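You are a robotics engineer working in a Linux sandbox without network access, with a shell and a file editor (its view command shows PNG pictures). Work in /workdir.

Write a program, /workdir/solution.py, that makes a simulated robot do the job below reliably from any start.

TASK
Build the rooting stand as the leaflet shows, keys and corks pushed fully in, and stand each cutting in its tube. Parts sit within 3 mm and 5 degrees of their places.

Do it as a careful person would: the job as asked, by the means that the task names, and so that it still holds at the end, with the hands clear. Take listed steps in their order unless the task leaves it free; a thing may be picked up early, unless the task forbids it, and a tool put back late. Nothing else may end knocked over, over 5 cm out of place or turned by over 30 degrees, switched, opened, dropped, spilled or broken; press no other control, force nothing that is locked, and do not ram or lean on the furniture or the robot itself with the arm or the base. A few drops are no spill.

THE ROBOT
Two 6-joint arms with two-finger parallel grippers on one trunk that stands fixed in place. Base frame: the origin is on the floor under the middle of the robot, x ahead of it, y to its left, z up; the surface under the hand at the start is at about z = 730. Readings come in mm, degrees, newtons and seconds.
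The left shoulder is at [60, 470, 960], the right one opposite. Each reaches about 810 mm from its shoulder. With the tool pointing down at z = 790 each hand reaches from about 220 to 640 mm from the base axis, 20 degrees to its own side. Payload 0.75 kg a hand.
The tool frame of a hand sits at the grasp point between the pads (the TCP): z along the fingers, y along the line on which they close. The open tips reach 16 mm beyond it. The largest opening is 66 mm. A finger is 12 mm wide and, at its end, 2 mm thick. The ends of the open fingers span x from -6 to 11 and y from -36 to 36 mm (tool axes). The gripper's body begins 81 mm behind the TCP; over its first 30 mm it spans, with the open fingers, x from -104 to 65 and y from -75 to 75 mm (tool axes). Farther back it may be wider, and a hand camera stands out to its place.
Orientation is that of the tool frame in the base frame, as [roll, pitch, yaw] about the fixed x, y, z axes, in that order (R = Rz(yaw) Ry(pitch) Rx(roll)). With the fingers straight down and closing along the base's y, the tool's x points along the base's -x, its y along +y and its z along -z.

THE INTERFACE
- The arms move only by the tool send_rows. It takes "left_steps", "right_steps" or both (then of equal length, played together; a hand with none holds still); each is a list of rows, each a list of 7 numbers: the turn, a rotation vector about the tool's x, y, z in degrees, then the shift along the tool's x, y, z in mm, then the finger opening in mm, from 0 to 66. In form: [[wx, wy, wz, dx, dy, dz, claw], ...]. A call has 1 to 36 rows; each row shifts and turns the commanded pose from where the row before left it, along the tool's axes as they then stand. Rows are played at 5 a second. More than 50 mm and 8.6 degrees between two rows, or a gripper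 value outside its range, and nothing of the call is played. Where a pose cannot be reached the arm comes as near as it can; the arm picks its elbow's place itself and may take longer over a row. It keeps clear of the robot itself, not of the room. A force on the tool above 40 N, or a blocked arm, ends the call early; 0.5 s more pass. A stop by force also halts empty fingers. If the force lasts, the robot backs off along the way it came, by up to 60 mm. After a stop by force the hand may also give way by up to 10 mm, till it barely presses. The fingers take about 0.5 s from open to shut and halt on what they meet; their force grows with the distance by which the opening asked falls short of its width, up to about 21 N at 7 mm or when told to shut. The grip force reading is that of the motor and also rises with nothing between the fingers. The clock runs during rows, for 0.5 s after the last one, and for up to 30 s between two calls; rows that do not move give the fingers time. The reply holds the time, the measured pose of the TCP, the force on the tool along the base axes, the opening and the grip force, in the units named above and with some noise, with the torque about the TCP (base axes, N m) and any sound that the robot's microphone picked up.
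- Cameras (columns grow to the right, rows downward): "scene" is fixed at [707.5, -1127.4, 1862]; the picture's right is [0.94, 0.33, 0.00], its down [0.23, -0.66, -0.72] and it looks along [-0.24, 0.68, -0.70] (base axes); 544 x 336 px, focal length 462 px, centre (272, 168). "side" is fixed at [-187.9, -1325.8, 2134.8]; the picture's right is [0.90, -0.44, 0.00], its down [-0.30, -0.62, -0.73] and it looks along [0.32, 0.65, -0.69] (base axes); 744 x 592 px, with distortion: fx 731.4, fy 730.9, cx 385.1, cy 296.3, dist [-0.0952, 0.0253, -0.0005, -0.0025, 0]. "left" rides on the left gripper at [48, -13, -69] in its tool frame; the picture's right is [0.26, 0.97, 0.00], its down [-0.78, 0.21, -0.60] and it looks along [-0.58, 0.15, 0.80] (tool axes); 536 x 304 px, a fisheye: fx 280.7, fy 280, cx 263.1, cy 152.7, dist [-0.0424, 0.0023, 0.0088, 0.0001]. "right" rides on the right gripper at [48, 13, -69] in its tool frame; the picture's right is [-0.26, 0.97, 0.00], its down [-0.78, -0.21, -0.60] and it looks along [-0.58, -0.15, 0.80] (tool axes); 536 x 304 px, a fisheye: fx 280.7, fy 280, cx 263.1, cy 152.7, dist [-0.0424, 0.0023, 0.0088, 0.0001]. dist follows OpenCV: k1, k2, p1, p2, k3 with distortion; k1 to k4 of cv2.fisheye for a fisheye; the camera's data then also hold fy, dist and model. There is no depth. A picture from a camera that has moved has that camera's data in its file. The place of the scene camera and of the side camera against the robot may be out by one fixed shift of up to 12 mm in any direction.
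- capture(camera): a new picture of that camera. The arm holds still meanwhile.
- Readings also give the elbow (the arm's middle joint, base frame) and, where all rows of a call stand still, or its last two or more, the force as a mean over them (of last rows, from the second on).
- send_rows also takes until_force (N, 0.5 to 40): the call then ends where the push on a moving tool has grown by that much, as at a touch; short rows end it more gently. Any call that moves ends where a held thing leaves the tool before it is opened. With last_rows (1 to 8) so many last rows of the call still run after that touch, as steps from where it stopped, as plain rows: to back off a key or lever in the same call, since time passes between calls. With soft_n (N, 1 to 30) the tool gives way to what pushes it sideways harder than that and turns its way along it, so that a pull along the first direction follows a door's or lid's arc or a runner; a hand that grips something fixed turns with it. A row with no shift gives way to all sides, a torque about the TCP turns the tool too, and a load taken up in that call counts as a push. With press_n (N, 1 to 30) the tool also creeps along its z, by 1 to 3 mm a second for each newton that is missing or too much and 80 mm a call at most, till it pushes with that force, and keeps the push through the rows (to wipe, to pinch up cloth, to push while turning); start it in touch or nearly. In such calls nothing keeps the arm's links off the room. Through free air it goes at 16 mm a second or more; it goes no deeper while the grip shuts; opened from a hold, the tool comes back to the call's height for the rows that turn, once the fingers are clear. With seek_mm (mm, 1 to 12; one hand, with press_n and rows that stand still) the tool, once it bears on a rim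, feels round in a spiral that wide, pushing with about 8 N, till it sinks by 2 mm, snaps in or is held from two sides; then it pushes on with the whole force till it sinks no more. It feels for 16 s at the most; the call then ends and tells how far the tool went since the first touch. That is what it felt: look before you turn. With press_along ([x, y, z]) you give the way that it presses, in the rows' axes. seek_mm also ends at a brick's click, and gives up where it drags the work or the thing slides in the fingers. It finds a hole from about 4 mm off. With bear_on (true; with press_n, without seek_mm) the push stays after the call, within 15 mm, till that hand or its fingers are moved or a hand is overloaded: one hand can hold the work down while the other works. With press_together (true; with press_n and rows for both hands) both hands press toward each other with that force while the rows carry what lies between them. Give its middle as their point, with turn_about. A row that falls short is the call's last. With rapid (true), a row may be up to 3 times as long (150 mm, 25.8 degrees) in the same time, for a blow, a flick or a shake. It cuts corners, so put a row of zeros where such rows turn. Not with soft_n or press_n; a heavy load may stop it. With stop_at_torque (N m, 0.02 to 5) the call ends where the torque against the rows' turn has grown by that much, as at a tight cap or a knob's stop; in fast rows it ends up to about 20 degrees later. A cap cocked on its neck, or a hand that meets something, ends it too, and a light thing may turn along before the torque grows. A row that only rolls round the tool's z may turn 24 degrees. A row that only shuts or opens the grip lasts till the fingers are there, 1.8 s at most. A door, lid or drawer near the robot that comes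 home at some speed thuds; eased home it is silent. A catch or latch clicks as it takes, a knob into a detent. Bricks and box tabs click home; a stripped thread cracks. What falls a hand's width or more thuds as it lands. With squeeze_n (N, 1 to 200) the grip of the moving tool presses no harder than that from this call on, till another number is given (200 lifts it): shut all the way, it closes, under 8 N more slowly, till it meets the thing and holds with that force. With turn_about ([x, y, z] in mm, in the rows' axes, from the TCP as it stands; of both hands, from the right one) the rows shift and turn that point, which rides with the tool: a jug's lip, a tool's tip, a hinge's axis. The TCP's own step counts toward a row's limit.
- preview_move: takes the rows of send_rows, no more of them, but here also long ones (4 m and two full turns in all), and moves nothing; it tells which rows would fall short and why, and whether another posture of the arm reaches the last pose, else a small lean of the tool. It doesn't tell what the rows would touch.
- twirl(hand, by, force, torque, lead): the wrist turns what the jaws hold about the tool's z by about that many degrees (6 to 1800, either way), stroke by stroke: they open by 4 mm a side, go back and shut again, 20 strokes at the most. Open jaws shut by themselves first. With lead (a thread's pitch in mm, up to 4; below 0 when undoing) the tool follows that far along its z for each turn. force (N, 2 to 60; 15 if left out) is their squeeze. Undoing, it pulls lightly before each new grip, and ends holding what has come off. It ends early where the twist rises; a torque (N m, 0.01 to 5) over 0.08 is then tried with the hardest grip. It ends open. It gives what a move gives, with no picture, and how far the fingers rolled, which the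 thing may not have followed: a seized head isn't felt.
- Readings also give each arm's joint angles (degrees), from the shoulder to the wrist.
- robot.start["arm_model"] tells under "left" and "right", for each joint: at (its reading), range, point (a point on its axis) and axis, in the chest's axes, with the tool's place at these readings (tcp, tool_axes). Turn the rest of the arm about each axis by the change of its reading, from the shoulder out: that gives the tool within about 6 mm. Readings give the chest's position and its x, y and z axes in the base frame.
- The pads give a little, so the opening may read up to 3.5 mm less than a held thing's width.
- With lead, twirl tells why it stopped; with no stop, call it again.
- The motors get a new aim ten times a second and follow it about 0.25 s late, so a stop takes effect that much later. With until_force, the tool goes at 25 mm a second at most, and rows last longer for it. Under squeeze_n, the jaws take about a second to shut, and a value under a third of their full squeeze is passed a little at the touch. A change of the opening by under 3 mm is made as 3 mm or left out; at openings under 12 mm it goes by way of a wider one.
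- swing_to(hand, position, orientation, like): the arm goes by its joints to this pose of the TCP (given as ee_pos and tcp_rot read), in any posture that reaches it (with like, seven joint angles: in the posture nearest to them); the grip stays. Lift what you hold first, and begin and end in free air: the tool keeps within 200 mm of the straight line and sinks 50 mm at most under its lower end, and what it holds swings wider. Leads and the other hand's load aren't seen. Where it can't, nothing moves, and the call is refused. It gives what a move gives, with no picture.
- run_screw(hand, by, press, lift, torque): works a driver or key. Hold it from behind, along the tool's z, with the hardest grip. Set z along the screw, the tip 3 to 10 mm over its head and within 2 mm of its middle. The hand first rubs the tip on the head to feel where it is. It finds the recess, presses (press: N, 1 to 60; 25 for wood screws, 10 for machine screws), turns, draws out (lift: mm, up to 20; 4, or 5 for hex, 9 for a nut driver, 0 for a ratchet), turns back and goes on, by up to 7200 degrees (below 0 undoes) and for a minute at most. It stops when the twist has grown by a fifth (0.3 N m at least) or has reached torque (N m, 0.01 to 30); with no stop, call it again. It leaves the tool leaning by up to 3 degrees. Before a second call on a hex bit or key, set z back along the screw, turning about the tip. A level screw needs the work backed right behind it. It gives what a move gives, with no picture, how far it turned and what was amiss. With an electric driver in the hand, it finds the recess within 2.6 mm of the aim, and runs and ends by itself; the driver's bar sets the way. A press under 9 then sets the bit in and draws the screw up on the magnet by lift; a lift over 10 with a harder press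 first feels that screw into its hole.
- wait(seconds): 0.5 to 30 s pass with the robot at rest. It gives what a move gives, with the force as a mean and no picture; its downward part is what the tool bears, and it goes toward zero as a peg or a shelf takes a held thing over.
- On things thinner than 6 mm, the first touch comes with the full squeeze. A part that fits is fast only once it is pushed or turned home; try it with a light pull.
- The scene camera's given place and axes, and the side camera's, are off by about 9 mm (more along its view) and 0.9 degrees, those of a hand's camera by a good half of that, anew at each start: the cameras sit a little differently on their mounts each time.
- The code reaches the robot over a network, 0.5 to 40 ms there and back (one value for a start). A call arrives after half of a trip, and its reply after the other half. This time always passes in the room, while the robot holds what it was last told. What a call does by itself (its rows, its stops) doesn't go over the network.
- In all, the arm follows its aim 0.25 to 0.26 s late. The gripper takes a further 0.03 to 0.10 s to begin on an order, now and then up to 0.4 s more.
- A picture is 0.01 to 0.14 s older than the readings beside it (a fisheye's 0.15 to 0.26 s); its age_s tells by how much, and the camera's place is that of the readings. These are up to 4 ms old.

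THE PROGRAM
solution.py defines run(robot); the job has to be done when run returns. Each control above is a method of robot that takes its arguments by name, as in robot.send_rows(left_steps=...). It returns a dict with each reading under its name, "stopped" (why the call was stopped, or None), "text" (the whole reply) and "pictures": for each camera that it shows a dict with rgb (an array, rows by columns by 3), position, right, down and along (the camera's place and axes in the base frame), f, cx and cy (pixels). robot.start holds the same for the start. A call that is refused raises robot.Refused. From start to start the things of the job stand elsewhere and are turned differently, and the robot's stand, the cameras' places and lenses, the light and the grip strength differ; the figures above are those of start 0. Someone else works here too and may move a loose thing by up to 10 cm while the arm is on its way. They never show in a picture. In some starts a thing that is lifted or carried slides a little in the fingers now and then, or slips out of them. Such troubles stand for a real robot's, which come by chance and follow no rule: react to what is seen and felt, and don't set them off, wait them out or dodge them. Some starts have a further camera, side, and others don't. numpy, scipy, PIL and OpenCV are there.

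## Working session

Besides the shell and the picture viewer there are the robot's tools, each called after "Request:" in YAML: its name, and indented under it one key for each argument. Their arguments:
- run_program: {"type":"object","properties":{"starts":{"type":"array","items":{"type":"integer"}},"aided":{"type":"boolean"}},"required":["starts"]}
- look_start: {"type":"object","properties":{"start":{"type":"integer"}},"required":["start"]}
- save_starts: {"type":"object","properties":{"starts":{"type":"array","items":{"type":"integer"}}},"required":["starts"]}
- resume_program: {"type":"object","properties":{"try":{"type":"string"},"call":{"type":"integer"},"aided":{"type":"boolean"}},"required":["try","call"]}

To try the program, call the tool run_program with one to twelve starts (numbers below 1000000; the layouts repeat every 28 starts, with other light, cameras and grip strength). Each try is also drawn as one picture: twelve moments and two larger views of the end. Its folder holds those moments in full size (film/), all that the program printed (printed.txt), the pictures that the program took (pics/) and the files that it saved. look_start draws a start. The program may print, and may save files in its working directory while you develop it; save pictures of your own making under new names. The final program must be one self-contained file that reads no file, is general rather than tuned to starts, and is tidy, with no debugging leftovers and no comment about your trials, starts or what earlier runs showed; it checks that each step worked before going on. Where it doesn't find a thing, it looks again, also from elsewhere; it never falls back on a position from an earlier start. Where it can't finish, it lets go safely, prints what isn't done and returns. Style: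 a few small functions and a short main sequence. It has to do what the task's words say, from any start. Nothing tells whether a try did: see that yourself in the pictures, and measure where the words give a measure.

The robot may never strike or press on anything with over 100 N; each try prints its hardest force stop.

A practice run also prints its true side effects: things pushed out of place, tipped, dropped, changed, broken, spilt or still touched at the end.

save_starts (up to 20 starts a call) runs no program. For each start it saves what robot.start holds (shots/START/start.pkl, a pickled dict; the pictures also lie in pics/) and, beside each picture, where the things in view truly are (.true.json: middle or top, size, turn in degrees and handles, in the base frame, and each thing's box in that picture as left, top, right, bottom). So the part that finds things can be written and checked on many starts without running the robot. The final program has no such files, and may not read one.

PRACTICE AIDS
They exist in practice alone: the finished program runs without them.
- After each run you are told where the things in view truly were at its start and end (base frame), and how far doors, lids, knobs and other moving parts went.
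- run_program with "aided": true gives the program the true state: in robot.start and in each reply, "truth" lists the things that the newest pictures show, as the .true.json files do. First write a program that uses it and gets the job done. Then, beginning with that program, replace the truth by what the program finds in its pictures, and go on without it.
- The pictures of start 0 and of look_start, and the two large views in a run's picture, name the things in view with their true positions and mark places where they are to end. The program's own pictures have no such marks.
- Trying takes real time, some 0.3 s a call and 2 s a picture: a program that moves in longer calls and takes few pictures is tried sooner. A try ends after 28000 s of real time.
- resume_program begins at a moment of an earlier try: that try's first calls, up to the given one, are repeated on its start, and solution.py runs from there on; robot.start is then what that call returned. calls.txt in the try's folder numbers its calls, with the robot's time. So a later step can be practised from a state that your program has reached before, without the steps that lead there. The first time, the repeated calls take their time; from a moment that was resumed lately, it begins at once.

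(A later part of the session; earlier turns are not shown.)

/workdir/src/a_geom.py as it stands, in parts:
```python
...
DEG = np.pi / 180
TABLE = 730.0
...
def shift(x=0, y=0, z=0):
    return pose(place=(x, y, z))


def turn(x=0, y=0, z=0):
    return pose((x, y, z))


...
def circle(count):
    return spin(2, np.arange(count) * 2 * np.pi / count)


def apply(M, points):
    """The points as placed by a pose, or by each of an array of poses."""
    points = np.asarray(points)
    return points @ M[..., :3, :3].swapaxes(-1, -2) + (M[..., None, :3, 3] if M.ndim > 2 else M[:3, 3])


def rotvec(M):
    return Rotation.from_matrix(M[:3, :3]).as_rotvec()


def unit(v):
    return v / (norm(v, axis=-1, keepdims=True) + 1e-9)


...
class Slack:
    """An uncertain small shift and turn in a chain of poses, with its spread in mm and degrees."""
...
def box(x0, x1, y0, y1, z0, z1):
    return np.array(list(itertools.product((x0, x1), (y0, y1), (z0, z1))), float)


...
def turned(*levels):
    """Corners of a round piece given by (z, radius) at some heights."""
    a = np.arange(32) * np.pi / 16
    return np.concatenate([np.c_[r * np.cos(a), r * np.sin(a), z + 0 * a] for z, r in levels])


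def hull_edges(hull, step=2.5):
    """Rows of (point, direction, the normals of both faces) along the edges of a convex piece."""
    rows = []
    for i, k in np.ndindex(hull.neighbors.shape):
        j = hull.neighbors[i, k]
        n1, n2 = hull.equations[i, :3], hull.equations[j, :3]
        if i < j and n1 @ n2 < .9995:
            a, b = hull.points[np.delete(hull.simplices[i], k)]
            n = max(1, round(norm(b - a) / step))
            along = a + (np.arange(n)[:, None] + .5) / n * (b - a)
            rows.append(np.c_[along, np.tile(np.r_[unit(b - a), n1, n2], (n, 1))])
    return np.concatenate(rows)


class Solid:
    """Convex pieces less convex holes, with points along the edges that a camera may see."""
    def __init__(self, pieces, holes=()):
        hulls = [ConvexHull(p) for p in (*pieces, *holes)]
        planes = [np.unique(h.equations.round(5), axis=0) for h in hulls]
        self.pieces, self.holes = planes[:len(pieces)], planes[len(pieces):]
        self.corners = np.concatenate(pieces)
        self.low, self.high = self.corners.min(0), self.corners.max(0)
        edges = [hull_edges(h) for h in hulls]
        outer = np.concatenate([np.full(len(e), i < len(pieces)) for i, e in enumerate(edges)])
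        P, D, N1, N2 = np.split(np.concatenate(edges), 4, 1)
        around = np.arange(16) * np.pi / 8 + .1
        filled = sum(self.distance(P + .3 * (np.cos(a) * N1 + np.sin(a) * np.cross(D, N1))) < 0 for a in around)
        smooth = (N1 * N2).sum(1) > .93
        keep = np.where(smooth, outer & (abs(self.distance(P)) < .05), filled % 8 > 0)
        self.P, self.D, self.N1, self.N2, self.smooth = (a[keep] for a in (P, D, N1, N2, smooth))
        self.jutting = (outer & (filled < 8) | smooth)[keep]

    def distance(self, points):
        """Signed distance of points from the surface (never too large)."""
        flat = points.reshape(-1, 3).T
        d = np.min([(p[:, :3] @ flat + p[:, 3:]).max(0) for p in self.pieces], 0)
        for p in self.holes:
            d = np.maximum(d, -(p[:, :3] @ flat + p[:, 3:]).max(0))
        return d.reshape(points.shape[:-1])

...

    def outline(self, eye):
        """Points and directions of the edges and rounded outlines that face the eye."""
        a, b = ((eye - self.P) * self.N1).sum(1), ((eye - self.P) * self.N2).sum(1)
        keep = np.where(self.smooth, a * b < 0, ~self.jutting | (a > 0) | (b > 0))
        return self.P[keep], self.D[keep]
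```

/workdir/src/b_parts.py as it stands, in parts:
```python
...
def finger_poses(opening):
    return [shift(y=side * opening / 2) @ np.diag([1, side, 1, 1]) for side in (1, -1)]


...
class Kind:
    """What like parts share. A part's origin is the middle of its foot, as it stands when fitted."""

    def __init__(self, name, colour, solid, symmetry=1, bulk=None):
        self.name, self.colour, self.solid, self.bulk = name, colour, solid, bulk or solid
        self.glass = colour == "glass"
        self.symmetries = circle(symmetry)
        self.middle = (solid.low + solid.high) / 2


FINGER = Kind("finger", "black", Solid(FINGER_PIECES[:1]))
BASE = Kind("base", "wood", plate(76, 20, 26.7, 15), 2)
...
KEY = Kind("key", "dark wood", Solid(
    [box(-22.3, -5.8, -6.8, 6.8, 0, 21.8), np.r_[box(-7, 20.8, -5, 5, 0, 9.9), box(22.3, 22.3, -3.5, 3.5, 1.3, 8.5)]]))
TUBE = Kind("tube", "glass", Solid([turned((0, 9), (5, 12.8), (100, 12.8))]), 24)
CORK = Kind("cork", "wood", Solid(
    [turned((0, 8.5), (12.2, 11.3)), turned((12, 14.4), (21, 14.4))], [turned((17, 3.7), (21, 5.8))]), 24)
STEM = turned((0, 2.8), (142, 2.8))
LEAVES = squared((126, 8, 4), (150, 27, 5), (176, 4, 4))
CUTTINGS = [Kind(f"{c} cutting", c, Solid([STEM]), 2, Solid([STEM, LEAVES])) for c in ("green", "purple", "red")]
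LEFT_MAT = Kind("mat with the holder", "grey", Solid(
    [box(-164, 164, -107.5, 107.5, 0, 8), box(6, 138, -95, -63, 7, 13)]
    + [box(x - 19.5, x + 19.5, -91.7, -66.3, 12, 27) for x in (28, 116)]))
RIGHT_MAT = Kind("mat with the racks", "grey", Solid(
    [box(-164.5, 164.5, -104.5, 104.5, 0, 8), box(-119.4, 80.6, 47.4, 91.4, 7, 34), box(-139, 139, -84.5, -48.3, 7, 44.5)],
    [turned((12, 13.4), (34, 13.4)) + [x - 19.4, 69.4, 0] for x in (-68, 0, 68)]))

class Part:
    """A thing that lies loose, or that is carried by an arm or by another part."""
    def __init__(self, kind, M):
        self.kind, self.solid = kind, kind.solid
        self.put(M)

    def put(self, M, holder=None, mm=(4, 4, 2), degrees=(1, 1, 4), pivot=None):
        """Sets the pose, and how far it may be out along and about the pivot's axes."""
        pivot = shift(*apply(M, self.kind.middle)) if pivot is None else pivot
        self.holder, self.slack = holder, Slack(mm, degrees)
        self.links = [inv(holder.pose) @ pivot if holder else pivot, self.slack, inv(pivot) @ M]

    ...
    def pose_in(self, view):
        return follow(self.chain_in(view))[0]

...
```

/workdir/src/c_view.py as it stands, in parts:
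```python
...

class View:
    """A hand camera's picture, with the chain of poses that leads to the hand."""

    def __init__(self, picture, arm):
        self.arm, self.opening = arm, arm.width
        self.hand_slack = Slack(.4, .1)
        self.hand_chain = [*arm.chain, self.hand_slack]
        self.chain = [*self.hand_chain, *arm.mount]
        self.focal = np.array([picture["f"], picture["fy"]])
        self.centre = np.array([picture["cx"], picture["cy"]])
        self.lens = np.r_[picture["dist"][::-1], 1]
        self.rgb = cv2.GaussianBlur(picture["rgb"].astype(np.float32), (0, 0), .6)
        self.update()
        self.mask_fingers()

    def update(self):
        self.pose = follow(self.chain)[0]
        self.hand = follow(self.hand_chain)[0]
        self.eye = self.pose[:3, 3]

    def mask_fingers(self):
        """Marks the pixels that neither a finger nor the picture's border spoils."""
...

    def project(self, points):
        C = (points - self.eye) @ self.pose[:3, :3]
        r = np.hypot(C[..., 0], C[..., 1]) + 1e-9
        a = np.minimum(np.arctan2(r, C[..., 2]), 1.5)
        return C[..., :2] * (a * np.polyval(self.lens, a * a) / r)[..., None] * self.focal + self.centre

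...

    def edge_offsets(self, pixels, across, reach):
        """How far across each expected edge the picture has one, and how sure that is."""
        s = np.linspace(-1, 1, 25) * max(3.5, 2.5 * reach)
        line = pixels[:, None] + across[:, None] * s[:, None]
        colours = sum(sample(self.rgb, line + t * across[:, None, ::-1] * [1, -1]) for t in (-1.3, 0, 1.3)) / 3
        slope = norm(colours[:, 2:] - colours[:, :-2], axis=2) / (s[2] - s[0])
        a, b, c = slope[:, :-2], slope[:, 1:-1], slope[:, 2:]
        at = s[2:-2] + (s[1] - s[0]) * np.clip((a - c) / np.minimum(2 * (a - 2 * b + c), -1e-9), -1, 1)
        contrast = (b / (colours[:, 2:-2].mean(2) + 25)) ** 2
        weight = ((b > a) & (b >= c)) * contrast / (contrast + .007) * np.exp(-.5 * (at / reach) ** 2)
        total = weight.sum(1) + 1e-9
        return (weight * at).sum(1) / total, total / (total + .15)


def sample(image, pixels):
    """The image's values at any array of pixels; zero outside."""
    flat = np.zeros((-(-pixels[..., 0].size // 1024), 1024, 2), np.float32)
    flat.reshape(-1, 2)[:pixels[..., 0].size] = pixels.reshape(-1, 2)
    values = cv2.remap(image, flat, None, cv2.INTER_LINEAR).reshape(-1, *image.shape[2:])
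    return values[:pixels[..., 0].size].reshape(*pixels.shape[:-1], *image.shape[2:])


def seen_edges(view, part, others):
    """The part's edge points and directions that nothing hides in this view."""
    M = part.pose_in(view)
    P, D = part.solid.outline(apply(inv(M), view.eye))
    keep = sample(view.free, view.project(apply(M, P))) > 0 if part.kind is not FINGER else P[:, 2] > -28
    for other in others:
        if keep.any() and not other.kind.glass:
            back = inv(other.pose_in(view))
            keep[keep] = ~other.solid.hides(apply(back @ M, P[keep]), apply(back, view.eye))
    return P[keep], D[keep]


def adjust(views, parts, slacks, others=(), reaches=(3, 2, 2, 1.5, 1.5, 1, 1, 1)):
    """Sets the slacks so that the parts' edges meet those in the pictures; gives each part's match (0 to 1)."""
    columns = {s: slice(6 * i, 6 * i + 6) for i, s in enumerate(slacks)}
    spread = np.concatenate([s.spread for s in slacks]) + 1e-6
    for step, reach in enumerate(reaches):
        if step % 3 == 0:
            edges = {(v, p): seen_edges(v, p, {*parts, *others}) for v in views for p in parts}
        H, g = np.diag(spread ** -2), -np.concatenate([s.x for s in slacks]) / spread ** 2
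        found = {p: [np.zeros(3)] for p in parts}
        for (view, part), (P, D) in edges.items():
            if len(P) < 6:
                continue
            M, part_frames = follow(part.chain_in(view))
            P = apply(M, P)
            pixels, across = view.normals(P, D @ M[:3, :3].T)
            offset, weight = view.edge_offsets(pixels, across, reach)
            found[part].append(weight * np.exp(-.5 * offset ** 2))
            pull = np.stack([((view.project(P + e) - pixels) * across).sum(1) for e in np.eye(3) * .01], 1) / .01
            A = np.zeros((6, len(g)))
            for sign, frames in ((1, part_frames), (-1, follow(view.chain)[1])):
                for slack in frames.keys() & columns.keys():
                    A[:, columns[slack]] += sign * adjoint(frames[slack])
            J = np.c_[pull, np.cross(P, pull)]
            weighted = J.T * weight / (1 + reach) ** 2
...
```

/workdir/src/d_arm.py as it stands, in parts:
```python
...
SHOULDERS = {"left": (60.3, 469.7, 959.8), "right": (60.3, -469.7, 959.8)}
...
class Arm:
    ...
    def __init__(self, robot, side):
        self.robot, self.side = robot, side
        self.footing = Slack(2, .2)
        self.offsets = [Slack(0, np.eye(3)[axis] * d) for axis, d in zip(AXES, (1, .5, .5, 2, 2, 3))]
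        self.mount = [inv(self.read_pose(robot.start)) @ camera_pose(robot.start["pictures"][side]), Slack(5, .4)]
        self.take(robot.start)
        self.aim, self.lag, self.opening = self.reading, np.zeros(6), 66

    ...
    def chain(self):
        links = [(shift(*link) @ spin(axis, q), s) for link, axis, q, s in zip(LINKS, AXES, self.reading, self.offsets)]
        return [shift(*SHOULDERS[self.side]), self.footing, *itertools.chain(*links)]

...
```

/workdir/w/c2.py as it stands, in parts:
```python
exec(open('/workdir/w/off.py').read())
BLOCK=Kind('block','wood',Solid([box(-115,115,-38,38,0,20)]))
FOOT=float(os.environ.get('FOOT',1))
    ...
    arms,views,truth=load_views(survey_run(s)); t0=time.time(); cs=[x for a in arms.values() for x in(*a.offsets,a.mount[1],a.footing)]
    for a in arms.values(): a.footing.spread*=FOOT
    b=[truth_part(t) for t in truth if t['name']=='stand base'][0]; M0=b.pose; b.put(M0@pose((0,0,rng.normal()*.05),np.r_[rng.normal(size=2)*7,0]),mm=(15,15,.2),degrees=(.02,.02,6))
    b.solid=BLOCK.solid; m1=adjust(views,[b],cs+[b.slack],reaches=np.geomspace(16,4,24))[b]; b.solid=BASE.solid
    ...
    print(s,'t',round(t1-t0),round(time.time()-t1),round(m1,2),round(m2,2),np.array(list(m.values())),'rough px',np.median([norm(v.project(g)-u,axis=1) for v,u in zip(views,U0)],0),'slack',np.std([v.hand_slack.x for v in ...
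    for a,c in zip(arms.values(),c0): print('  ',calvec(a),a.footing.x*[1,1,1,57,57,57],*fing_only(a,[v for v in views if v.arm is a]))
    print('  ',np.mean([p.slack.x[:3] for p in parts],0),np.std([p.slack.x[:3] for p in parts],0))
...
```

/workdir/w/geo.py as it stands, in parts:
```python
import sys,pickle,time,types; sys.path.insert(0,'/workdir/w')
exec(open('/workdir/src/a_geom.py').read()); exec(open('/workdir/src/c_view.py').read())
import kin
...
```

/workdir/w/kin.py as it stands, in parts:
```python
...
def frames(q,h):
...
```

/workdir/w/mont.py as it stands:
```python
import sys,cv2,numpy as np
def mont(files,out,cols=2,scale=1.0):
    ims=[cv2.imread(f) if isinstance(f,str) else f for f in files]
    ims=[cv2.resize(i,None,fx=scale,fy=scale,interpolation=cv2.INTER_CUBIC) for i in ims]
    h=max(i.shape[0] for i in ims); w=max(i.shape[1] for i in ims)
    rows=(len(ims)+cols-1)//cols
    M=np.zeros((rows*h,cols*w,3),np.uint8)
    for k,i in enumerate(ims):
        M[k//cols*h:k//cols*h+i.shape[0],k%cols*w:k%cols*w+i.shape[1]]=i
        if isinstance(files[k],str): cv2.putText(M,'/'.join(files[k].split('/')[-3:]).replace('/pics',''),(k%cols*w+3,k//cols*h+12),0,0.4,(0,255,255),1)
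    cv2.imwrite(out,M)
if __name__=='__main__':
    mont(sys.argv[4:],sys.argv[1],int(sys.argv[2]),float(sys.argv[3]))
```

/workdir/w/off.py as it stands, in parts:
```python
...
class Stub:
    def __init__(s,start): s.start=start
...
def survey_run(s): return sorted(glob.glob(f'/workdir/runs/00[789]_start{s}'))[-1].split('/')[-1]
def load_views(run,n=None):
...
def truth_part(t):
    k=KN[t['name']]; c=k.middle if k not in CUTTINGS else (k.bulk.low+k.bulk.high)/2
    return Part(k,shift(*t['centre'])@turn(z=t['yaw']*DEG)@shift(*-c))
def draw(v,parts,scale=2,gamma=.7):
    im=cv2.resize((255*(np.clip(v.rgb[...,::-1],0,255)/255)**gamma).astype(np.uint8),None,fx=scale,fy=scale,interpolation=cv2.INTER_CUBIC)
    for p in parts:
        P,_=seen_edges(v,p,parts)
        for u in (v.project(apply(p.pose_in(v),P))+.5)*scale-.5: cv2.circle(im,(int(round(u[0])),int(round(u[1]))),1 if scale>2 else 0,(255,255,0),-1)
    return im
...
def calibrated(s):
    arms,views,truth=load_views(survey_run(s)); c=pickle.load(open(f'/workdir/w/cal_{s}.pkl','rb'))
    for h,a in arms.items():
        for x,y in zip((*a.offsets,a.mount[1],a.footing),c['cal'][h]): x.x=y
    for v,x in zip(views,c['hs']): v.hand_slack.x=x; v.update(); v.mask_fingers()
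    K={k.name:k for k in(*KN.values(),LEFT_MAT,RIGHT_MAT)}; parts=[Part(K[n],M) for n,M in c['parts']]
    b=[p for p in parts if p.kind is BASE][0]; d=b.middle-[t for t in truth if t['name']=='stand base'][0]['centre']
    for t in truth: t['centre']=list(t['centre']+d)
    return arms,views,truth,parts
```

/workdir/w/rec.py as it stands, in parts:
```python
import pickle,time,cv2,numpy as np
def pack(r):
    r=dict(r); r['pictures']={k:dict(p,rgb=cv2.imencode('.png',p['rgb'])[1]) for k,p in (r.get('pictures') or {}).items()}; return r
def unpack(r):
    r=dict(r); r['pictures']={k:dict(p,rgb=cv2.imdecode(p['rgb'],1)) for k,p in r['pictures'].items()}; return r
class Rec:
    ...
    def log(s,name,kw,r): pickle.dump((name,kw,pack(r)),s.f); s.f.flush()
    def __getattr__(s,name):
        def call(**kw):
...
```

```bash
cd /workdir
export OMP_NUM_THREADS=1 OPENBLAS_NUM_THREADS=1
python3 - <<'E'
import re
s=open('src/d_arm.py').read()
s=s.replace("        self.footing = Slack(2, .2)\n","").replace("[shift(*SHOULDERS[self.side]), self.footing, *itertools.chain(*links)]","[shift(*SHOULDERS[self.side]), *itertools.chain(*links)]")
open('src/d_arm.py','w').write(s)
s=open('w/off.py').read().replace(",a.footing)",")"); open('w/off.py','w').write(s)
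s=open('w/c2.py').read().replace(",a.footing)",")").replace("    for a in arms.values(): a.footing.spread*=FOOT\n","").replace("a.footing.x*[1,1,1,57,57,57],",""); open('w/c2.py','w').write(s)
E
(python3 w/c2.py $(seq 0 13) > w/o1.txt 2>&1 &  python3 w/c2.py $(seq 14 27) > w/o2.txt 2>&1; wait); cat w/o1.txt w/o2.txt | grep -v '^  ' | cut -c1-100; cat w/o1.txt w/o2.txt | grep '^  ' | awk 'NR%3!=0' | sed 's/.*\] \[/[/' | paste - - - - 
```

```text
0 t 3 10 0.58 0.77 [0.81 0.76 0.75 0.81 0.81 0.77 0.8 ] rough px [0.54 0.78 0.53] slack [0.39 0.36 0
1 t 2 8 0.6 0.77 [0.78 0.69 0.71 0.75 0.76 0.67 0.76] rough px [1.6  1.56 1.16] slack [0.34 0.33 0.3
2 t 3 10 0.6 0.76 [0.8  0.75 0.74 0.79 0.79 0.74 0.79] rough px [1.45 1.74 1.28] slack [0.5  0.25 0.
3 t 2 9 0.6 0.78 [0.81 0.74 0.74 0.8  0.8  0.75 0.8 ] rough px [2.38 2.79 1.7 ] slack [0.46 0.19 0.2
4 t 2 10 0.59 0.77 [0.81 0.76 0.77 0.81 0.81 0.77 0.81] rough px [1.17 1.21 0.79] slack [0.37 0.28 0
5 t 2 9 0.59 0.75 [0.81 0.76 0.77 0.79 0.8  0.73 0.81] rough px [1.67 1.55 1.81] slack [0.34 0.38 0.
6 t 3 6 0.58 0.8 [0.82 0.77 0.76 0.79 0.8  0.76 0.81] rough px [0.82 1.01 0.69] slack [0.25 0.26 0.2
7 t 2 9 0.6 0.76 [0.81 0.74 0.74 0.8  0.8  0.76 0.8 ] rough px [1.78 2.1  1.46] slack [0.47 0.29 0.3
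8 t 2 9 0.6 0.77 [0.81 0.74 0.75 0.77 0.79 0.71 0.8 ] rough px [1.56 1.71 1.18] slack [0.4  0.38 0.4
9 t 2 9 0.59 0.78 [0.8  0.72 0.73 0.78 0.79 0.72 0.79] rough px [2.08 2.34 1.38] slack [0.33 0.3  0.
10 t 2 10 0.61 0.76 [0.81 0.75 0.75 0.8  0.8  0.76 0.82] rough px [1.55 1.77 1.64] slack [0.38 0.35 
11 t 2 10 0.61 0.79 [0.82 0.75 0.75 0.79 0.8  0.73 0.81] rough px [0.95 1.22 0.55] slack [0.23 0.23 
12 t 2 9 0.51 0.67 [0.67 0.61 0.61 0.61 0.59 0.61 0.72] rough px [10.59  9.92 13.01] slack [0.44 0.6
13 t 2 8 0.59 0.66 [0.68 0.69 0.66 0.71 0.76 0.63 0.62] rough px [2.68 3.84 1.51] slack [0.37 0.28 0
14 t 3 10 0.61 0.76 [0.8  0.72 0.72 0.77 0.78 0.7  0.79] rough px [1.34 1.47 1.3 ] slack [0.37 0.32 
15 t 2 10 0.58 0.76 [0.8  0.73 0.74 0.79 0.8  0.73 0.78] rough px [1.01 1.59 1.28] slack [0.45 0.45 
16 t 2 10 0.58 0.67 [0.65 0.65 0.68 0.72 0.75 0.65 0.6 ] rough px [5.16 6.74 4.21] slack [0.39 0.4  
17 t 3 11 0.62 0.79 [0.81 0.75 0.74 0.79 0.8  0.72 0.8 ] rough px [0.92 1.02 0.76] slack [0.27 0.27 
18 t 3 9 0.63 0.77 [0.8  0.74 0.73 0.8  0.8  0.75 0.8 ] rough px [1.86 1.64 1.96] slack [0.33 0.23 0
19 t 2 10 0.56 0.76 [0.81 0.74 0.74 0.79 0.79 0.74 0.79] rough px [0.92 0.76 1.19] slack [0.32 0.36 
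20 t 2 8 0.58 0.72 [0.81 0.72 0.72 0.75 0.79 0.74 0.79] rough px [12.6  15.51 10.72] slack [0.42 0.3
21 t 2 8 0.6 0.79 [0.81 0.75 0.76 0.81 0.81 0.77 0.8 ] rough px [0.88 0.97 0.91] slack [0.29 0.21 0.
22 t 2 9 0.56 0.78 [0.8  0.71 0.72 0.76 0.78 0.74 0.78] rough px [0.97 1.47 0.64] slack [0.31 0.29 0
23 t 2 10 0.61 0.79 [0.81 0.73 0.74 0.8  0.8  0.76 0.81] rough px [0.69 0.94 0.71] slack [0.3  0.27 
24 t 2 9 0.59 0.78 [0.8  0.73 0.74 0.78 0.79 0.72 0.8 ] rough px [1.99 2.26 1.47] slack [0.32 0.29 0
25 t 2 9 0.61 0.76 [0.8  0.72 0.73 0.76 0.79 0.72 0.79] rough px [2.14 2.35 1.52] slack [0.42 0.28 0
26 t 2 8 0.6 0.77 [0.78 0.67 0.67 0.75 0.76 0.7  0.76] rough px [1.66 1.46 1.58] slack [0.32 0.25 0.
27 t 2 9 0.59 0.75 [0.78 0.71 0.7  0.76 0.77 0.72 0.78] rough px [2.75 2.89 2.04] slack [0.4  0.28 0
[0.45 0.25 2.35] 0.69	[-0.09 -1.53  2.03] 0.64	[-1.35 -0.32  2.97] 0.7	[ 1.19 -0.38  1.6 ] 0.67
[ 0.32 -0.45  1.99] 0.68	[-0.09 -0.26  0.66] 0.58	[ 0.32 -0.09  3.52] 0.66	[-0.46 -1.4   1.09] 0.68
[-0.07 -0.8   1.94] 0.71	[ 0.83 -0.89  1.04] 0.65	[-0.45  0.38  2.74] 0.75	[ 1.46 -0.63  0.3 ] 0.65
[-0.48  0.36  2.05] 0.72	[ 0.97 -1.24  0.14] 0.76	[-0.64  0.3   1.62] 0.67	[ 0.81 -1.52  0.84] 0.72
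[-0.26  0.18  2.78] 0.72	[-0.52 -1.19  1.08] 0.73	[ 0.11 -0.92  2.05] 0.73	[ 0.52 -0.21  0.7 ] 0.68
[-0.41 -0.58  1.64] 0.69	[ 0.59 -0.82  1.46] 0.7	[-0.4   0.67  1.11] 0.63	[ 0.76 -1.57  0.48] 0.72
[-1.32  6.58 14.77] 0.43	[ 0.05 -2.62  0.82] 0.71	[0.12 0.19 2.76] 0.71	[-1.95 -2.23 -2.92] 0.28
[-0.8   0.07  4.81] 0.74	[ 0.22 -1.95  0.58] 0.72	[0.69 0.43 0.8 ] 0.77	[ 1.12 -1.96  0.16] 0.69
[-0.01  0.21  0.85] 0.75	[  1.75  -3.84 -10.27] 0.45	[-0.28 -0.5   3.39] 0.7	[ 0.27 -0.62  1.11] 0.75
[0.07 0.41 1.34] 0.74	[ 0.25 -1.04 -0.37] 0.58	[-0.68  0.23  2.42] 0.75	[ 0.92 -1.27  0.47] 0.74
[-0.83 -0.5   2.64] 0.65	[ 0.33 -1.04  1.25] 0.64	[ 0.49 -0.03  1.81] 0.7	[0.89 0.03 1.3 ] 0.75
[-0.57 -0.45  2.17] 0.72	[ 0.92 -1.18  0.97] 0.74	[0.35 0.2  1.04] 0.71	[ 0.38 -0.12 -0.21] 0.68
[-0.75 -0.71  2.97] 0.64	[ 0.62 -1.33  0.92] 0.7	[-0.29 -0.38  2.48] 0.75	[ 1.07 -0.46  1.7 ] 0.72
[-0.13  0.82  1.54] 0.69	[ 1.23 -1.32  0.69] 0.63	[ 0.41 -0.7   0.88] 0.74	[ 1.04 -1.01 -0.34] 0.65
```

```bash
cd /workdir; cat > w/k2.py <<'E'
exec(open('/workdir/w/off.py').read())
def feat(v):
    g=np.log(v.rgb+6); return np.dstack([g[...,0]-g[...,1],g[...,2]-g[...,1],g[...,1]])
for s in (1,3,6,9,14,22):
    arms,views,truth,parts=calibrated(s); mats=[p for p in parts if 'mat' in p.kind.name]
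    x,y=np.meshgrid(np.arange(300,680,6.),np.arange(-380,480,6.)); P=np.stack([x,y,0*x+731],-1).reshape(-1,3)
    d=np.min([p.solid.distance(apply(inv(p.pose),P)) for p in parts],0); T=P[d>15]
    Q=P+[0,0,6]; onm=np.min([p.solid.distance(apply(inv(p.pose),Q)) for p in mats],0)<0; Q=Q[onm]
    for a in arms.values():
        R=[];M=[]
        for v in views:
            if v.arm is a:
                f=feat(v)
                for L,X in((R,T),(M,Q)):
                    u=v.project(X); c=sample(f,u)[sample(v.free,u)>0]
                    c=c[c[:,0]+c[:,1]<np.percentile(c[:,0]+c[:,1],60)] if L is R else c[c[:,1]-c[:,0]>np.percentile(c[:,1]-c[:,0],60)]
                    L.append(np.median(c,0))
        print(s,a.side,np.median(R,0),np.std(R,0)*100,np.median(np.array(M)-R,0),np.std(np.array(M)-R,0)*100)
arms,views,truth,parts=calibrated(3); ims=[]
for i in(14,15,19,21,22,9):
    v=views[i]; f=feat(v); f=cv2.GaussianBlur(f,(0,0),1); c=.62*f[...,1]-f[...,0]; c-=np.median(c[(f[...,0]+f[...,1]<-.15)&(v.free>0)])
    ims+=[draw(v,[],1),cv2.cvtColor(np.clip(100+c*1800,0,255).astype(np.uint8),cv2.COLOR_GRAY2BGR)]
mont(ims,'w/a.png',4,.75)
E
python3 w/k2.py
```

```text
1 left [-0.04 -0.29  5.22] [0.4  0.71 7.27] [ 0.12  0.21 -0.55] [0.45 0.79 4.75]
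1 right [-0.03 -0.35  5.08] [0.22 0.44 4.77] [ 0.13  0.22 -0.53] [0.39 0.75 3.89]
3 left [-0.05 -0.24  5.29] [0.33 0.47 8.1 ] [ 0.11  0.2  -0.47] [0.49 0.55 5.98]
3 right [-0.11 -0.24  5.17] [0.3  0.61 8.05] [ 0.12  0.22 -0.47] [4.49 5.41 5.41]
6 left [-0.12 -0.25  5.32] [0.36 0.61 8.44] [ 0.11  0.21 -0.48] [0.39 0.67 4.8 ]
6 right [-0.1  -0.27  5.19] [ 0.55  0.75 10.12] [ 0.12  0.21 -0.5 ] [0.65 0.86 7.34]
9 left [-0.04 -0.32  5.16] [0.39 0.59 5.71] [ 0.13  0.21 -0.5 ] [0.37 0.76 6.27]
9 right [-0.05 -0.35  4.98] [0.24 0.51 5.93] [ 0.13  0.22 -0.52] [4.26 4.29 7.41]
14 left [-0.12 -0.25  5.05] [0.61 1.   8.61] [ 0.12  0.21 -0.47] [0.53 1.1  7.38]
14 right [-0.1  -0.26  5.06] [0.34 0.81 6.61] [ 0.12  0.22 -0.51] [0.68 0.85 5.1 ]
22 left [-0.09 -0.25  5.08] [0.51 0.71 4.99] [ 0.11  0.21 -0.49] [0.36 0.85 4.83]
22 right [-0.07 -0.3   5.11] [4.51 0.71 8.19] [ 0.12  0.21 -0.47] [4.36 0.94 5.19]
```

View /workdir/w/a.png

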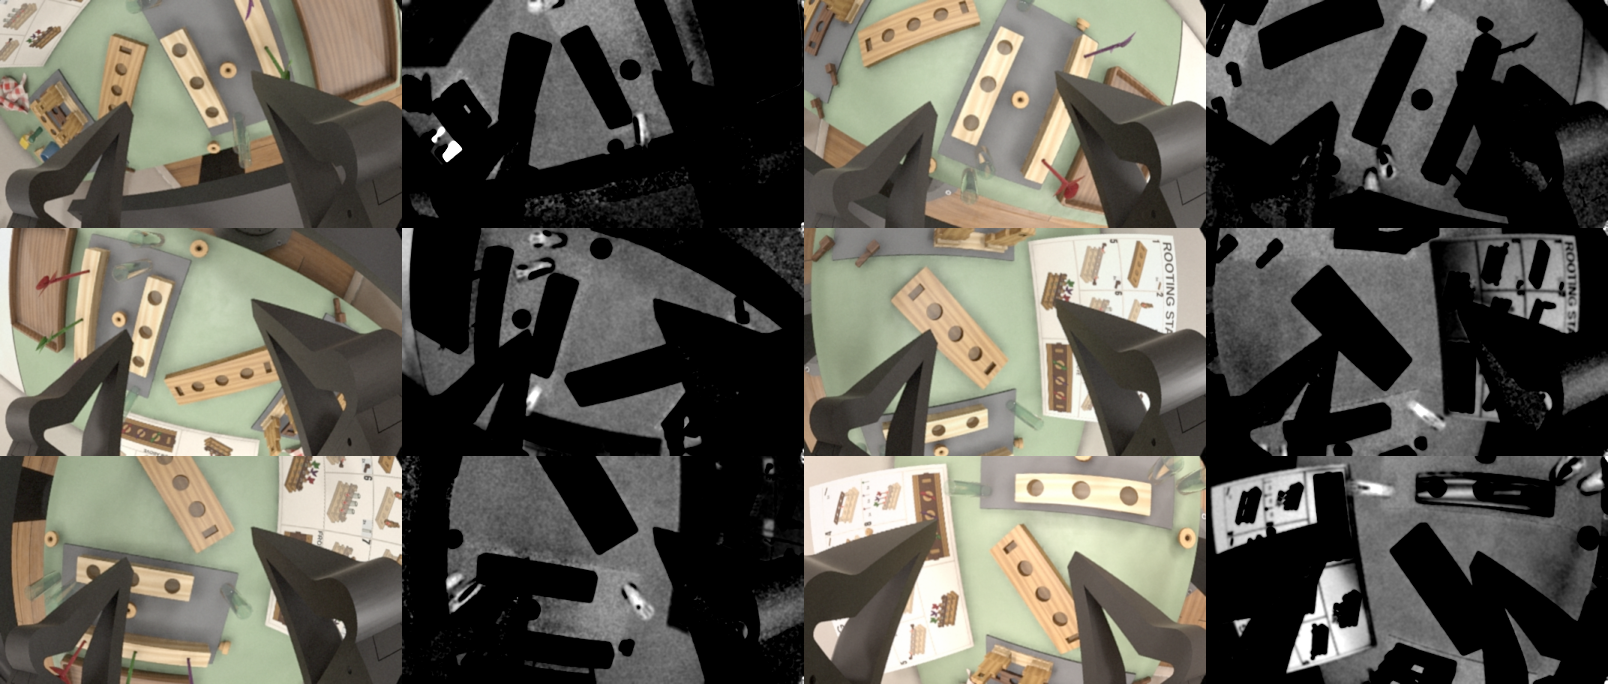

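```bash
cd /workdir; python3 - <<'E'
s=open('src/a_geom.py').read()
s=s.replace("np.tile(np.r_[unit(b - a), n1, n2], (n, 1))","np.tile(np.r_[unit(np.cross(n1, n2)), n1, n2], (n, 1))")
s=s.replace("""        edges = [hull_edges(h) for h in hulls]
""","""        edges = [hull_edges(h) for h in hulls]
        self.frames = [e[::4, :3] for e in edges[:len(pieces)]]
""")
s=s.replace('''    def outline(self, eye):
        """Points and directions of the edges and rounded outlines that face the eye."""
        a, b = ((eye - self.P) * self.N1).sum(1), ((eye - self.P) * self.N2).sum(1)
        keep = np.where(self.smooth, a * b < 0, ~self.jutting | (a > 0) | (b > 0))
        return self.P[keep], self.D[keep]
''','''    def facing(self, eyes):
        """How far each eye lies in front of the two faces at each edge point."""
        return [eyes @ N.T - (self.P * N).sum(1) for N in (self.N1, self.N2)]

    def edges(self, eye, rim_only):
        """Points and directions of the edges and rounded outlines that face the eye."""
        a, b = self.facing(eye)
        keep = np.where(self.smooth | rim_only, a * b < 0, ~self.jutting | (a > 0) | (b > 0))
        return self.P[keep], self.D[keep] * np.sign(a[keep, None])
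''')
open('src/a_geom.py','w').write(s)

s=open('src/b_parts.py').read()
s=s.replace('''    def __init__(self, name, colour, solid, symmetry=1, bulk=None):
        self.name, self.colour, self.solid, self.bulk = name, colour, solid, bulk or solid
''','''    def __init__(self, name, colour, solid, symmetry=1, rests=(), bulk=None, hull=None):
        self.name, self.colour, self.solid, self.bulk = name, colour, solid, bulk or solid
        self.hull = hull or Solid([solid.corners])
        self.rests = np.array([turn(*np.radians(r)) for r in ((0, 0, 0), *rests)])
''')
s=s.replace('''box(22.3, 22.3, -3.5, 3.5, 1.3, 8.5)]]))''','''box(22.3, 22.3, -3.5, 3.5, 1.3, 8.5)]]),
    1, [(90, 0, 0), (-90, 0, 0)])''')
s=s.replace("(100, 12.8))]), 24)","(100, 12.8))]), 24, [(0, a, 0) for a in (30, 50, 70, 90)])")
s=s.replace("[turned((17, 3.7), (21, 5.8))]), 24)","[turned((17, 3.7), (21, 5.8))]),\n    24, [(0, 62, 0)])")
s=s.replace("Solid([STEM]), 2, Solid([STEM, LEAVES]))","Solid([STEM]), 2, bulk=Solid([STEM, LEAVES]))")
s=s.replace("for x in (28, 116)]))","for x in (28, 116)]), hull=MAT)").replace("for x in (-68, 0, 68)]))","for x in (-68, 0, 68)]), hull=MAT)")
s=s.replace("LEFT_MAT = Kind(","MAT = Solid([box(-164, 164, -106, 106, 0, 8)])\nLEFT_MAT = Kind(")
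s=s.replace("self.kind, self.solid = kind, kind.solid","self.kind = kind")
open('src/b_parts.py','w').write(s)

s=open('src/c_view.py').read()
s=s.replace('''class View:
''','''# Middle and spread of log(red / green), log(blue / green) and log(green), counted from the table's.
COLOURS = {"table": ((0, 0, -.1), (.07, .1, .8)), "grey": ((.12, .21, -.5), (.07, .09, .4)),
           "wood": ((.39, -.23, -.2), (.15, .19, .7)), "dark wood": ((.41, .02, -.7), (.17, .19, .55)),
           "white": ((.09, .24, .3), (.09, .11, .25)), "green": ((-.3, -.65, -.4), (.25, .4, .9)),
           "purple": ((.62, .7, -1.1), (.3, .35, 1)), "red": ((1.2, .15, -1.3), (.5, .3, 1))}


class View:
''')
s=s.replace('''        self.update()
        self.mask_fingers()
''','''        self.shades = {}
        self.update()
        self.mask_fingers()
''')
s=s.replace('''    def project(self, points):''','''    def tones(self):
        red, green, blue = cv2.split(np.log(self.rgb + 6))
        return np.dstack([red - green, blue - green, green])

    def shade(self, colour):
        """How much each pixel is of this colour (0 to 255). Glass tints both table and mats toward cyan."""
        if colour not in self.shades:
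            tones = self.tones() - self.arm.table_tone
            if colour == "glass":
                cyan = cv2.GaussianBlur(.57 * tones[..., 1] - tones[..., 0], (0, 0), .7)
                share = np.clip(cyan / .08, 0, 1) * (self.rgb.max(2) < 235) * (tones[..., 2] > -1.1)
            elif colour == "no table":
                share = 1 - self.shade("table") / 255
            else:
                middle, spread = COLOURS[colour]
                share = 1 / (1 + (((tones - middle) / spread) ** 2).sum(2) ** 3)
            self.shades[colour] = (255 * share).astype(np.uint8)
        return self.shades[colour]

    def unexplained(self, parts):
        """Marks the free pixels that none of these parts covers."""
        mask = self.free.copy()
        for part in parts:
            for frame in part.kind.solid.frames[part.kind.colour == "grey":]:
                pixels = self.project(apply(part.pose_in(self), frame))
                cv2.fillConvexPoly(mask, cv2.convexHull(pixels.round().astype(np.int32)), 0)
        return cv2.erode(mask, np.ones((3, 3), np.uint8))

    def project(self, points):''')
s=s.replace('''    def edge_offsets(self, pixels, across, reach):
        """How far across each expected edge the picture has one, and how sure that is."""''','''    def edge_offsets(self, pixels, across, reach, colour):
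        """How far across each expected edge the picture has one (or this colour ends), and how sure that is."""''')
s=s.replace('''        colours = sum(sample(self.rgb, line + t * across[:, None, ::-1] * [1, -1]) for t in (-1.3, 0, 1.3)) / 3
        slope = norm(colours[:, 2:] - colours[:, :-2], axis=2) / (s[2] - s[0])
        a, b, c = slope[:, :-2], slope[:, 1:-1], slope[:, 2:]
        at = s[2:-2] + (s[1] - s[0]) * np.clip((a - c) / np.minimum(2 * (a - 2 * b + c), -1e-9), -1, 1)
        contrast = (b / (colours[:, 2:-2].mean(2) + 25)) ** 2
''','''        image = self.shade(colour) if colour else self.rgb
        values = sum(sample(image, line + t * across[:, None, ::-1] * [1, -1]) / 3 for t in (-1.3, 0, 1.3))
        fall = values[:, :-2] - values[:, 2:]
        slope = np.maximum(fall, 0) if colour else norm(fall, axis=2) / (s[2] - s[0])
        a, b, c = slope[:, :-2], slope[:, 1:-1], slope[:, 2:]
        at = s[2:-2] + (s[1] - s[0]) * np.clip((a - c) / np.minimum(2 * (a - 2 * b + c), -1e-9), -1, 1)
        contrast = (b / (800 if colour else values[:, 2:-2].mean(2) + 25)) ** 2
''')
s=s.replace("def seen_edges(view, part, others):","def seen_edges(view, part, others, rim_only=False):")
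s=s.replace("P, D = part.solid.outline(apply(inv(M), view.eye))","P, D = (part.kind.hull if rim_only else part.kind.solid).edges(apply(inv(M), view.eye), rim_only)")
s=s.replace("not other.kind.glass:","not other.kind.glass and not (rim_only and other is part):").replace("other.solid.hides","other.kind.solid.hides")
s=s.replace("1, 1, 1)):\n    \"\"\"Sets","1, 1, 1), colour=None):\n    \"\"\"Sets")
s=s.replace("seen_edges(v, p, {*parts, *others}) for","seen_edges(v, p, {*parts, *others}, bool(colour)) for").replace("view.edge_offsets(pixels, across, reach)","view.edge_offsets(pixels, across, reach, colour)")
open('src/c_view.py','w').write(s)
s=open('w/c2.py').read()
E
cat > src/e_find.py <<'E'


# ---------------------------------------------------------------- finding things

WORK_AREA = (220, 780, -430, 540)
RANDOM = np.random.default_rng(0)


def likeness(kind, poses, views, masks):
    """For each pose, how much more of the kind's colour lies inside its outline than around it."""
    hull, sums = kind.hull, np.zeros((3, 2, len(poses)))
    fraction = np.arange(len(hull.P)) * .618 % 1
    middle = (hull.low + hull.high) / 2
    for view, mask in zip(views, masks):
        a, b = hull.facing(apply(inv(poses), [view.eye])[:, 0])
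        rim = np.flatnonzero(a * b < 0)
        rim = rim[::1 + len(rim) // (50 * len(poses))]
        which, edge = np.divmod(rim, len(hull.P))
        outward = unit(abs(b.flat[rim])[:, None] * hull.N1[edge] + abs(a.flat[rim])[:, None] * hull.N2[edge])
        P, t = hull.P[edge], fraction[edge, None]
        points = np.array([P + (middle - P) * (.05 + .7 * t * t), P + outward * (1 + 9 * t * t)])
        pixels = view.project(np.einsum("nij,knj->kni", poses[which, :3, :3], points) + poses[which, :3, 3])
        seen = sample(mask, pixels) * min(1, 250 / norm(poses[:, :3, 3].mean(0) - view.eye))
        for i, values in enumerate((seen * sample(view.shade(kind.colour), pixels) / 255, seen, 0 * seen + 1)):
            sums[i] += [np.bincount(which, v, len(poses)) for v in values]
    inside, around = sums[0] / (sums[1] + .08 * sums[2] + 1)
    return inside - around


def resting(kind, turns, middles):
    """Poses with these turns and middles, lifted or lowered to lie on the table or a little above it."""
    poses = turns.copy()
    poses[:, :3, 3] = middles - apply(turns, [kind.middle])[:, 0]
    foot = apply(poses, kind.hull.corners)[..., 2].min(1)
    poses[:, 2, 3] += np.clip(foot, TABLE, TABLE + kind.perch) - foot
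    return poses


def blobs(kind, views, masks, area, count):
    """The places where all views show a patch of the kind's colour."""
    x, y = np.meshgrid(np.arange(*area[:2], 4.), np.arange(*area[2:], 4.))
    width = np.sort(kind.hull.high - kind.hull.low)[1] / 4
    heights = resting(kind, kind.rests, np.zeros(3))[:, 2] @ [*kind.middle, 1]
    found = []
    for z in np.unique((heights // 6) * 6 + 3 + min(kind.perch, 6)):
        pixels = [v.project(np.dstack([x, y, z + 0 * x])) for v in views]
        seen = np.array([sample(m, p) for m, p in zip(masks, pixels)], float)
        share = sum(sample(v.shade(kind.colour), p) * s for v, p, s in zip(views, pixels, seen))
        share /= seen.sum(0) + .08 * len(views)
        patch = cv2.GaussianBlur(share, (0, 0), width / 4) - cv2.GaussianBlur(share, (0, 0), width)
        peaks = patch >= cv2.dilate(patch, np.ones((7, 7)))
        found += zip(patch[peaks], x[peaks], y[peaks], itertools.repeat(z))
    places = []
    for _, *place in sorted(found, reverse=True):
        if len(places) < count and all(norm(np.subtract(place, p)) > 25 for p in places):
            places.append(np.array(place))
    return places


def climb(kind, poses, views, masks, sizes, keep=3, count=16):
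    """Improves the best of these poses by random steps of the given sizes; gives the best and its likeness."""
    reach = norm(kind.hull.high - kind.hull.low) / 2
    for size in sizes:
        best = poses[np.argsort(-likeness(kind, poses, views, masks))[:keep]].repeat(count, 0)
        steps = RANDOM.normal(size=(len(best), 6)) * size * (np.arange(len(best)) % count > 0)[:, None]
        turns = np.tile(np.eye(4), (len(best), 1, 1))
        turns[:, :3, :3] = Rotation.from_rotvec(steps[:, 3:] * kind.tilts / reach).as_matrix() @ best[:, :3, :3]
        poses = resting(kind, turns, apply(best, [kind.middle])[:, 0] + steps[:, :3])
    scores = likeness(kind, poses, views, masks)
    return scores.max(), poses[scores.argmax()]


def search(kind, views, known, area=WORK_AREA, count=1):
    """The likeliest parts of this kind in the area, with their likeness, where no known part covers them."""
    masks = [v.unexplained(known) for v in views]
    turns = (circle(24)[:, None] @ kind.rests).reshape(-1, 4, 4)
    size = norm(kind.hull.high - kind.hull.low) / 10
    guesses = []
    for place in blobs(kind, views, masks, area, 3 * count + 3):
        near = sorted(zip(views, masks), key=lambda vm: norm(vm[0].eye - place) / (sample(vm[1], vm[0].project(place)[None])[0] + .01))[:8]
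        guesses.append((*climb(kind, resting(kind, turns, place), *zip(*near), [size, size, size / 2, size / 2]), near))
    found = []
    for _, M, near in sorted(guesses, key=lambda g: -g[0]):
        middle = apply(M, kind.middle)
        if len(found) <= count and all(norm(middle - part.middle) > 2.5 * size for _, part in found):
            poses = np.r_[[M], resting(kind, turns, middle)]
            score, M = climb(kind, poses, *zip(*near), size * np.geomspace(.5, .1, 8))
            found.append((score, Part(kind, M)))
    return sorted(found, key=lambda f: -f[0])


def learn_colours(views):
    """Finds the table's tone in each camera: the commonest of the greenest pixels."""
    for arm in {v.arm for v in views}:
        tones = np.concatenate([v.tones()[v.free > 0][::20] for v in views if v.arm is arm])
        greenness = -tones[:, :2].sum(1)
        arm.table_tone = np.median(tones[abs(greenness - np.percentile(greenness, 90)) < .06], 0)


def fit_fingers(arm, views):
    """Finds where the camera sits on the hand from the fingers in its pictures."""
    fingers = [Part(FINGER, np.eye(4)) for _ in range(2)]
    for finger, M in zip(fingers, finger_poses(views[0].opening)):
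        finger.put(arm.pose @ M, arm)
    adjust(views[:4], fingers, [arm.mount[1]], reaches=np.geomspace(10, 1, 15))
    return fingers
E
python3 - <<'E'
s=open('/workdir/src/b_parts.py').read()
s=s.replace('''        self.glass = colour''','''        self.perch = 14 if rests else 0 if colour == "grey" else 8
        self.tilts = (1, 1, 1) if rests else (0, 0, 1)
        self.glass = colour''')
open('/workdir/src/b_parts.py','w').write(s)
E
cat > w/c3.py <<'E'
exec(open('/workdir/w/off.py').read())
for s in map(int,sys.argv[1:]):
    arms,views,truth=load_views(survey_run(s)); t0=time.time()
    F=[]
    for a in arms.values(): F+=fit_fingers(a,[v for v in views if v.arm is a])
    for v in views: v.update(); v.mask_fingers()
    learn_colours(views); t1=time.time()
    r=[search(BASE,views,[],(300,660,-120,240)),search(LEFT_MAT,views,[],(300,660,100,540)),search(RIGHT_MAT,views,[],(300,660,-430,0))]
    tb=[truth_part(t) for t in truth if t['name']=='stand base'][0]
    print(s,round(t1-t0,1),round(time.time()-t1,1),[a.table_tone for a in arms.values()],tb.middle)
    for f in r: print('  ',[(round(sc,2),p.middle.round(),round(rotvec(p.pose)[2]/DEG)) for sc,p in f])
E
OMP_NUM_THREADS=1 OPENBLAS_NUM_THREADS=1 python3 w/c3.py 12 13 16 1 | sed 's/np.float64//g;s/array//g'
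```

```text
12 0.5 1.6 [([-0.09, -0.26,  5.  ], dtype=float32), ([-0.08, -0.27,  5.11], dtype=float32)] [441. -27. 740.]
   [((0.5), ([435., -18., 747.]), 170), ((0.16), ([205., 227., 740.]), -152)]
   [((0.36), ([481., 230., 744.]), 177), ((0.01), ([714., 548., 744.]), 89)]
   [((0.32), ([ 506., -190.,  752.]), -1)]
13 0.4 1.6 [([-0.14, -0.27,  5.  ], dtype=float32), ([-0.12, -0.29,  4.96], dtype=float32)] [502. 147. 740.]
   [((0.57), ([507., 145., 740.]), 171), ((0.1), ([498., -69., 745.]), -180)]
   [((0.24), ([382., 363., 744.]), 93)]
   [((0.3), ([456., -93., 752.]), 0), ((0.02), ([ 704., -360.,  752.]), 99)]
16 0.3 1.5 [([-0.08, -0.28,  4.93], dtype=float32), ([-0.03, -0.31,  4.84], dtype=float32)] [478.  96. 740.]
   [((0.51), ([473., 100., 740.]), -173), ((0.14), ([535., 274., 748.]), 3)]
   [((0.26), ([316., 333., 744.]), -4)]
   [((0.29), ([ 506., -181.,  752.]), 86), ((0.0), ([ 546., -573.,  752.]), -150)]
1 0.4 1.7 [([-0.04, -0.28,  5.11], dtype=float32), ([-0.03, -0.34,  5.07], dtype=float32)] [453. -23. 740.]
   [((0.38), ([457., -28., 748.]), -180), ((0.16), ([535., 159., 748.]), 178)]
   [((0.26), ([329., 218., 744.]), 0), ((0.24), ([508., 208., 744.]), 87)]
   [((0.3), ([ 493., -193.,  752.]), 1)]
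```

```bash
cd /workdir; python3 - <<'E'
s=open('/workdir/src/c_view.py').read()
s=s.replace('''            elif colour == "no table":
                share = 1 - self.shade("table") / 255
''','''            elif colour == "mat":
                share = .5 + self.shade("grey") / 510 - self.shade("table") / 510
''').replace('part.kind.colour == "grey"','part.kind.colour == "mat"')
s=s.replace("1, 1, 1), colour=None):","1, 1, 1), roughly=False):").replace("bool(colour)) for","roughly) for")
s=s.replace("view.edge_offsets(pixels, across, reach, colour)","view.edge_offsets(pixels, across, reach, roughly and part.kind.colour)")
open('/workdir/src/c_view.py','w').write(s)
s=open('/workdir/src/b_parts.py').read().replace('"grey"','"mat"'); open('/workdir/src/b_parts.py','w').write(s)
E
cat > w/c3.py <<'E'
exec(open('/workdir/w/off.py').read())
for s in map(int,sys.argv[1:]):
    arms,views,truth=load_views(survey_run(s)); t0=time.time()
    cs=[x for a in arms.values() for x in(*a.offsets,a.mount[1])]
    F=[]
    for a in arms.values(): F+=fit_fingers(a,[v for v in views if v.arm is a])
    for v in views: v.update(); v.mask_fingers()
    learn_colours(views); t1=time.time()
    sc,b=search(BASE,views,[],(300,660,-120,240))[0]
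    M=b.pose; M[2,3]=730; b.put(M,mm=(15,15,.2),degrees=(.02,.02,6))
    for a in arms.values(): a.mount[1].spread[:3]=0; a.mount[0]=a.mount[0]@shift(*a.mount[1].x[:3]); a.mount[1].x[:3]=0
    m1=adjust(views,[b],cs+[b.slack],reaches=np.geomspace(20,3,15),roughly=True)[b]
    m2=adjust(views,[b],cs+[b.slack],reaches=np.geomspace(4,1.5,12))[b]
    g=np.array([[450,0,740.],[450,-250,740],[450,250,740]]); 
    r=[search(LEFT_MAT,views,[b],(300,660,100,540)),search(RIGHT_MAT,views,[b],(300,660,-430,0))]
    tb=[truth_part(t) for t in truth if t['name']=='stand base'][0]
    print(s,round(time.time()-t1,1),round(m1,2),round(m2,2),b.middle-tb.middle,[(round(sc,2),p.middle.round()[:2],round(rotvec(p.pose)[2]/DEG)) for f in r for sc,p in f])
E
OMP_NUM_THREADS=1 OPENBLAS_NUM_THREADS=1 python3 w/c3.py 12 13 16 1 20 | sed 's/np.float64//g;s/array//g'
```

```text
12 3.0 0.13 0.41 [-1.39 28.65  0.  ] [((0.44), ([489., 288.]), 6), ((0.11), ([370., 512.]), -174), ((0.34), ([ 508., -240.]), -9)]
13 2.5 0.09 0.48 [ 34.24 -26.16  -0.02] [((0.29), ([459., 372.]), 6), ((0.33), ([ 439., -173.]), 180)]
16 3.2 0.11 0.48 [64.81 -1.47 -0.08] [((0.28), ([413., 308.]), -85), ((0.22), ([580., 350.]), -82), ((0.39), ([ 443., -191.]), 175), ((0.16), ([ 417., -427.]), -11)]
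1 3.2 0.13 0.43 [ 76.46 -28.88  -0.04] [((0.29), ([547., 263.]), 10), ((0.1), ([768., 501.]), -9), ((0.26), ([ 559., -297.]), -1), ((0.12), ([169., -78.]), -1)]
20 2.6 0.13 0.42 [ 45.49 -21.32  -0.01] [((0.2), ([492., 395.]), 73), ((0.36), ([ 436., -146.]), -3), ((0.17), ([ 404., -368.]), 176)]
```

```bash
cd /workdir; sed -i 's/self.D\[keep\] \* np.sign(a\[keep, None\])/self.D[keep] * np.sign(b[keep, None])/' src/a_geom.py
OMP_NUM_THREADS=1 OPENBLAS_NUM_THREADS=1 python3 w/c3.py 12 13 16 1 20 | sed 's/np.float64//g;s/array//g'
```

```text
12 3.1 0.39 0.64 [12.42 -5.12 -0.34] [((0.37), ([439., 276.]), 90), ((0.29), ([560., 168.]), 87), ((0.48), ([ 520., -267.]), 175)]
13 2.8 0.41 0.71 [2.24 6.45 0.19] [((0.3), ([328., 382.]), -180), ((0.16), ([855., 181.]), 178), ((0.39), ([ 459., -112.]), 179)]
16 3.0 0.41 0.74 [ 2.3  -0.69 -0.04] [((0.39), ([419., 328.]), 0), ((0.14), ([709., 545.]), 48), ((0.37), ([489., -92.]), 94), ((0.28), ([ 386., -143.]), 1)]
1 3.1 0.34 0.67 [-3.6  -1.15 -0.03] [((0.5), ([432., 227.]), -2), ((0.14), ([640., 380.]), 45), ((0.36), ([ 438., -256.]), 1), ((0.17), ([788., -26.]), 89)]
20 3.1 0.45 0.71 [ 6.14  1.82 -0.14] [((0.47), ([422., 389.]), 1), ((0.21), ([808., 147.]), -172), ((0.34), ([ 506., -151.]), 87), ((0.21), ([ 438., -334.]), 180)]
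```

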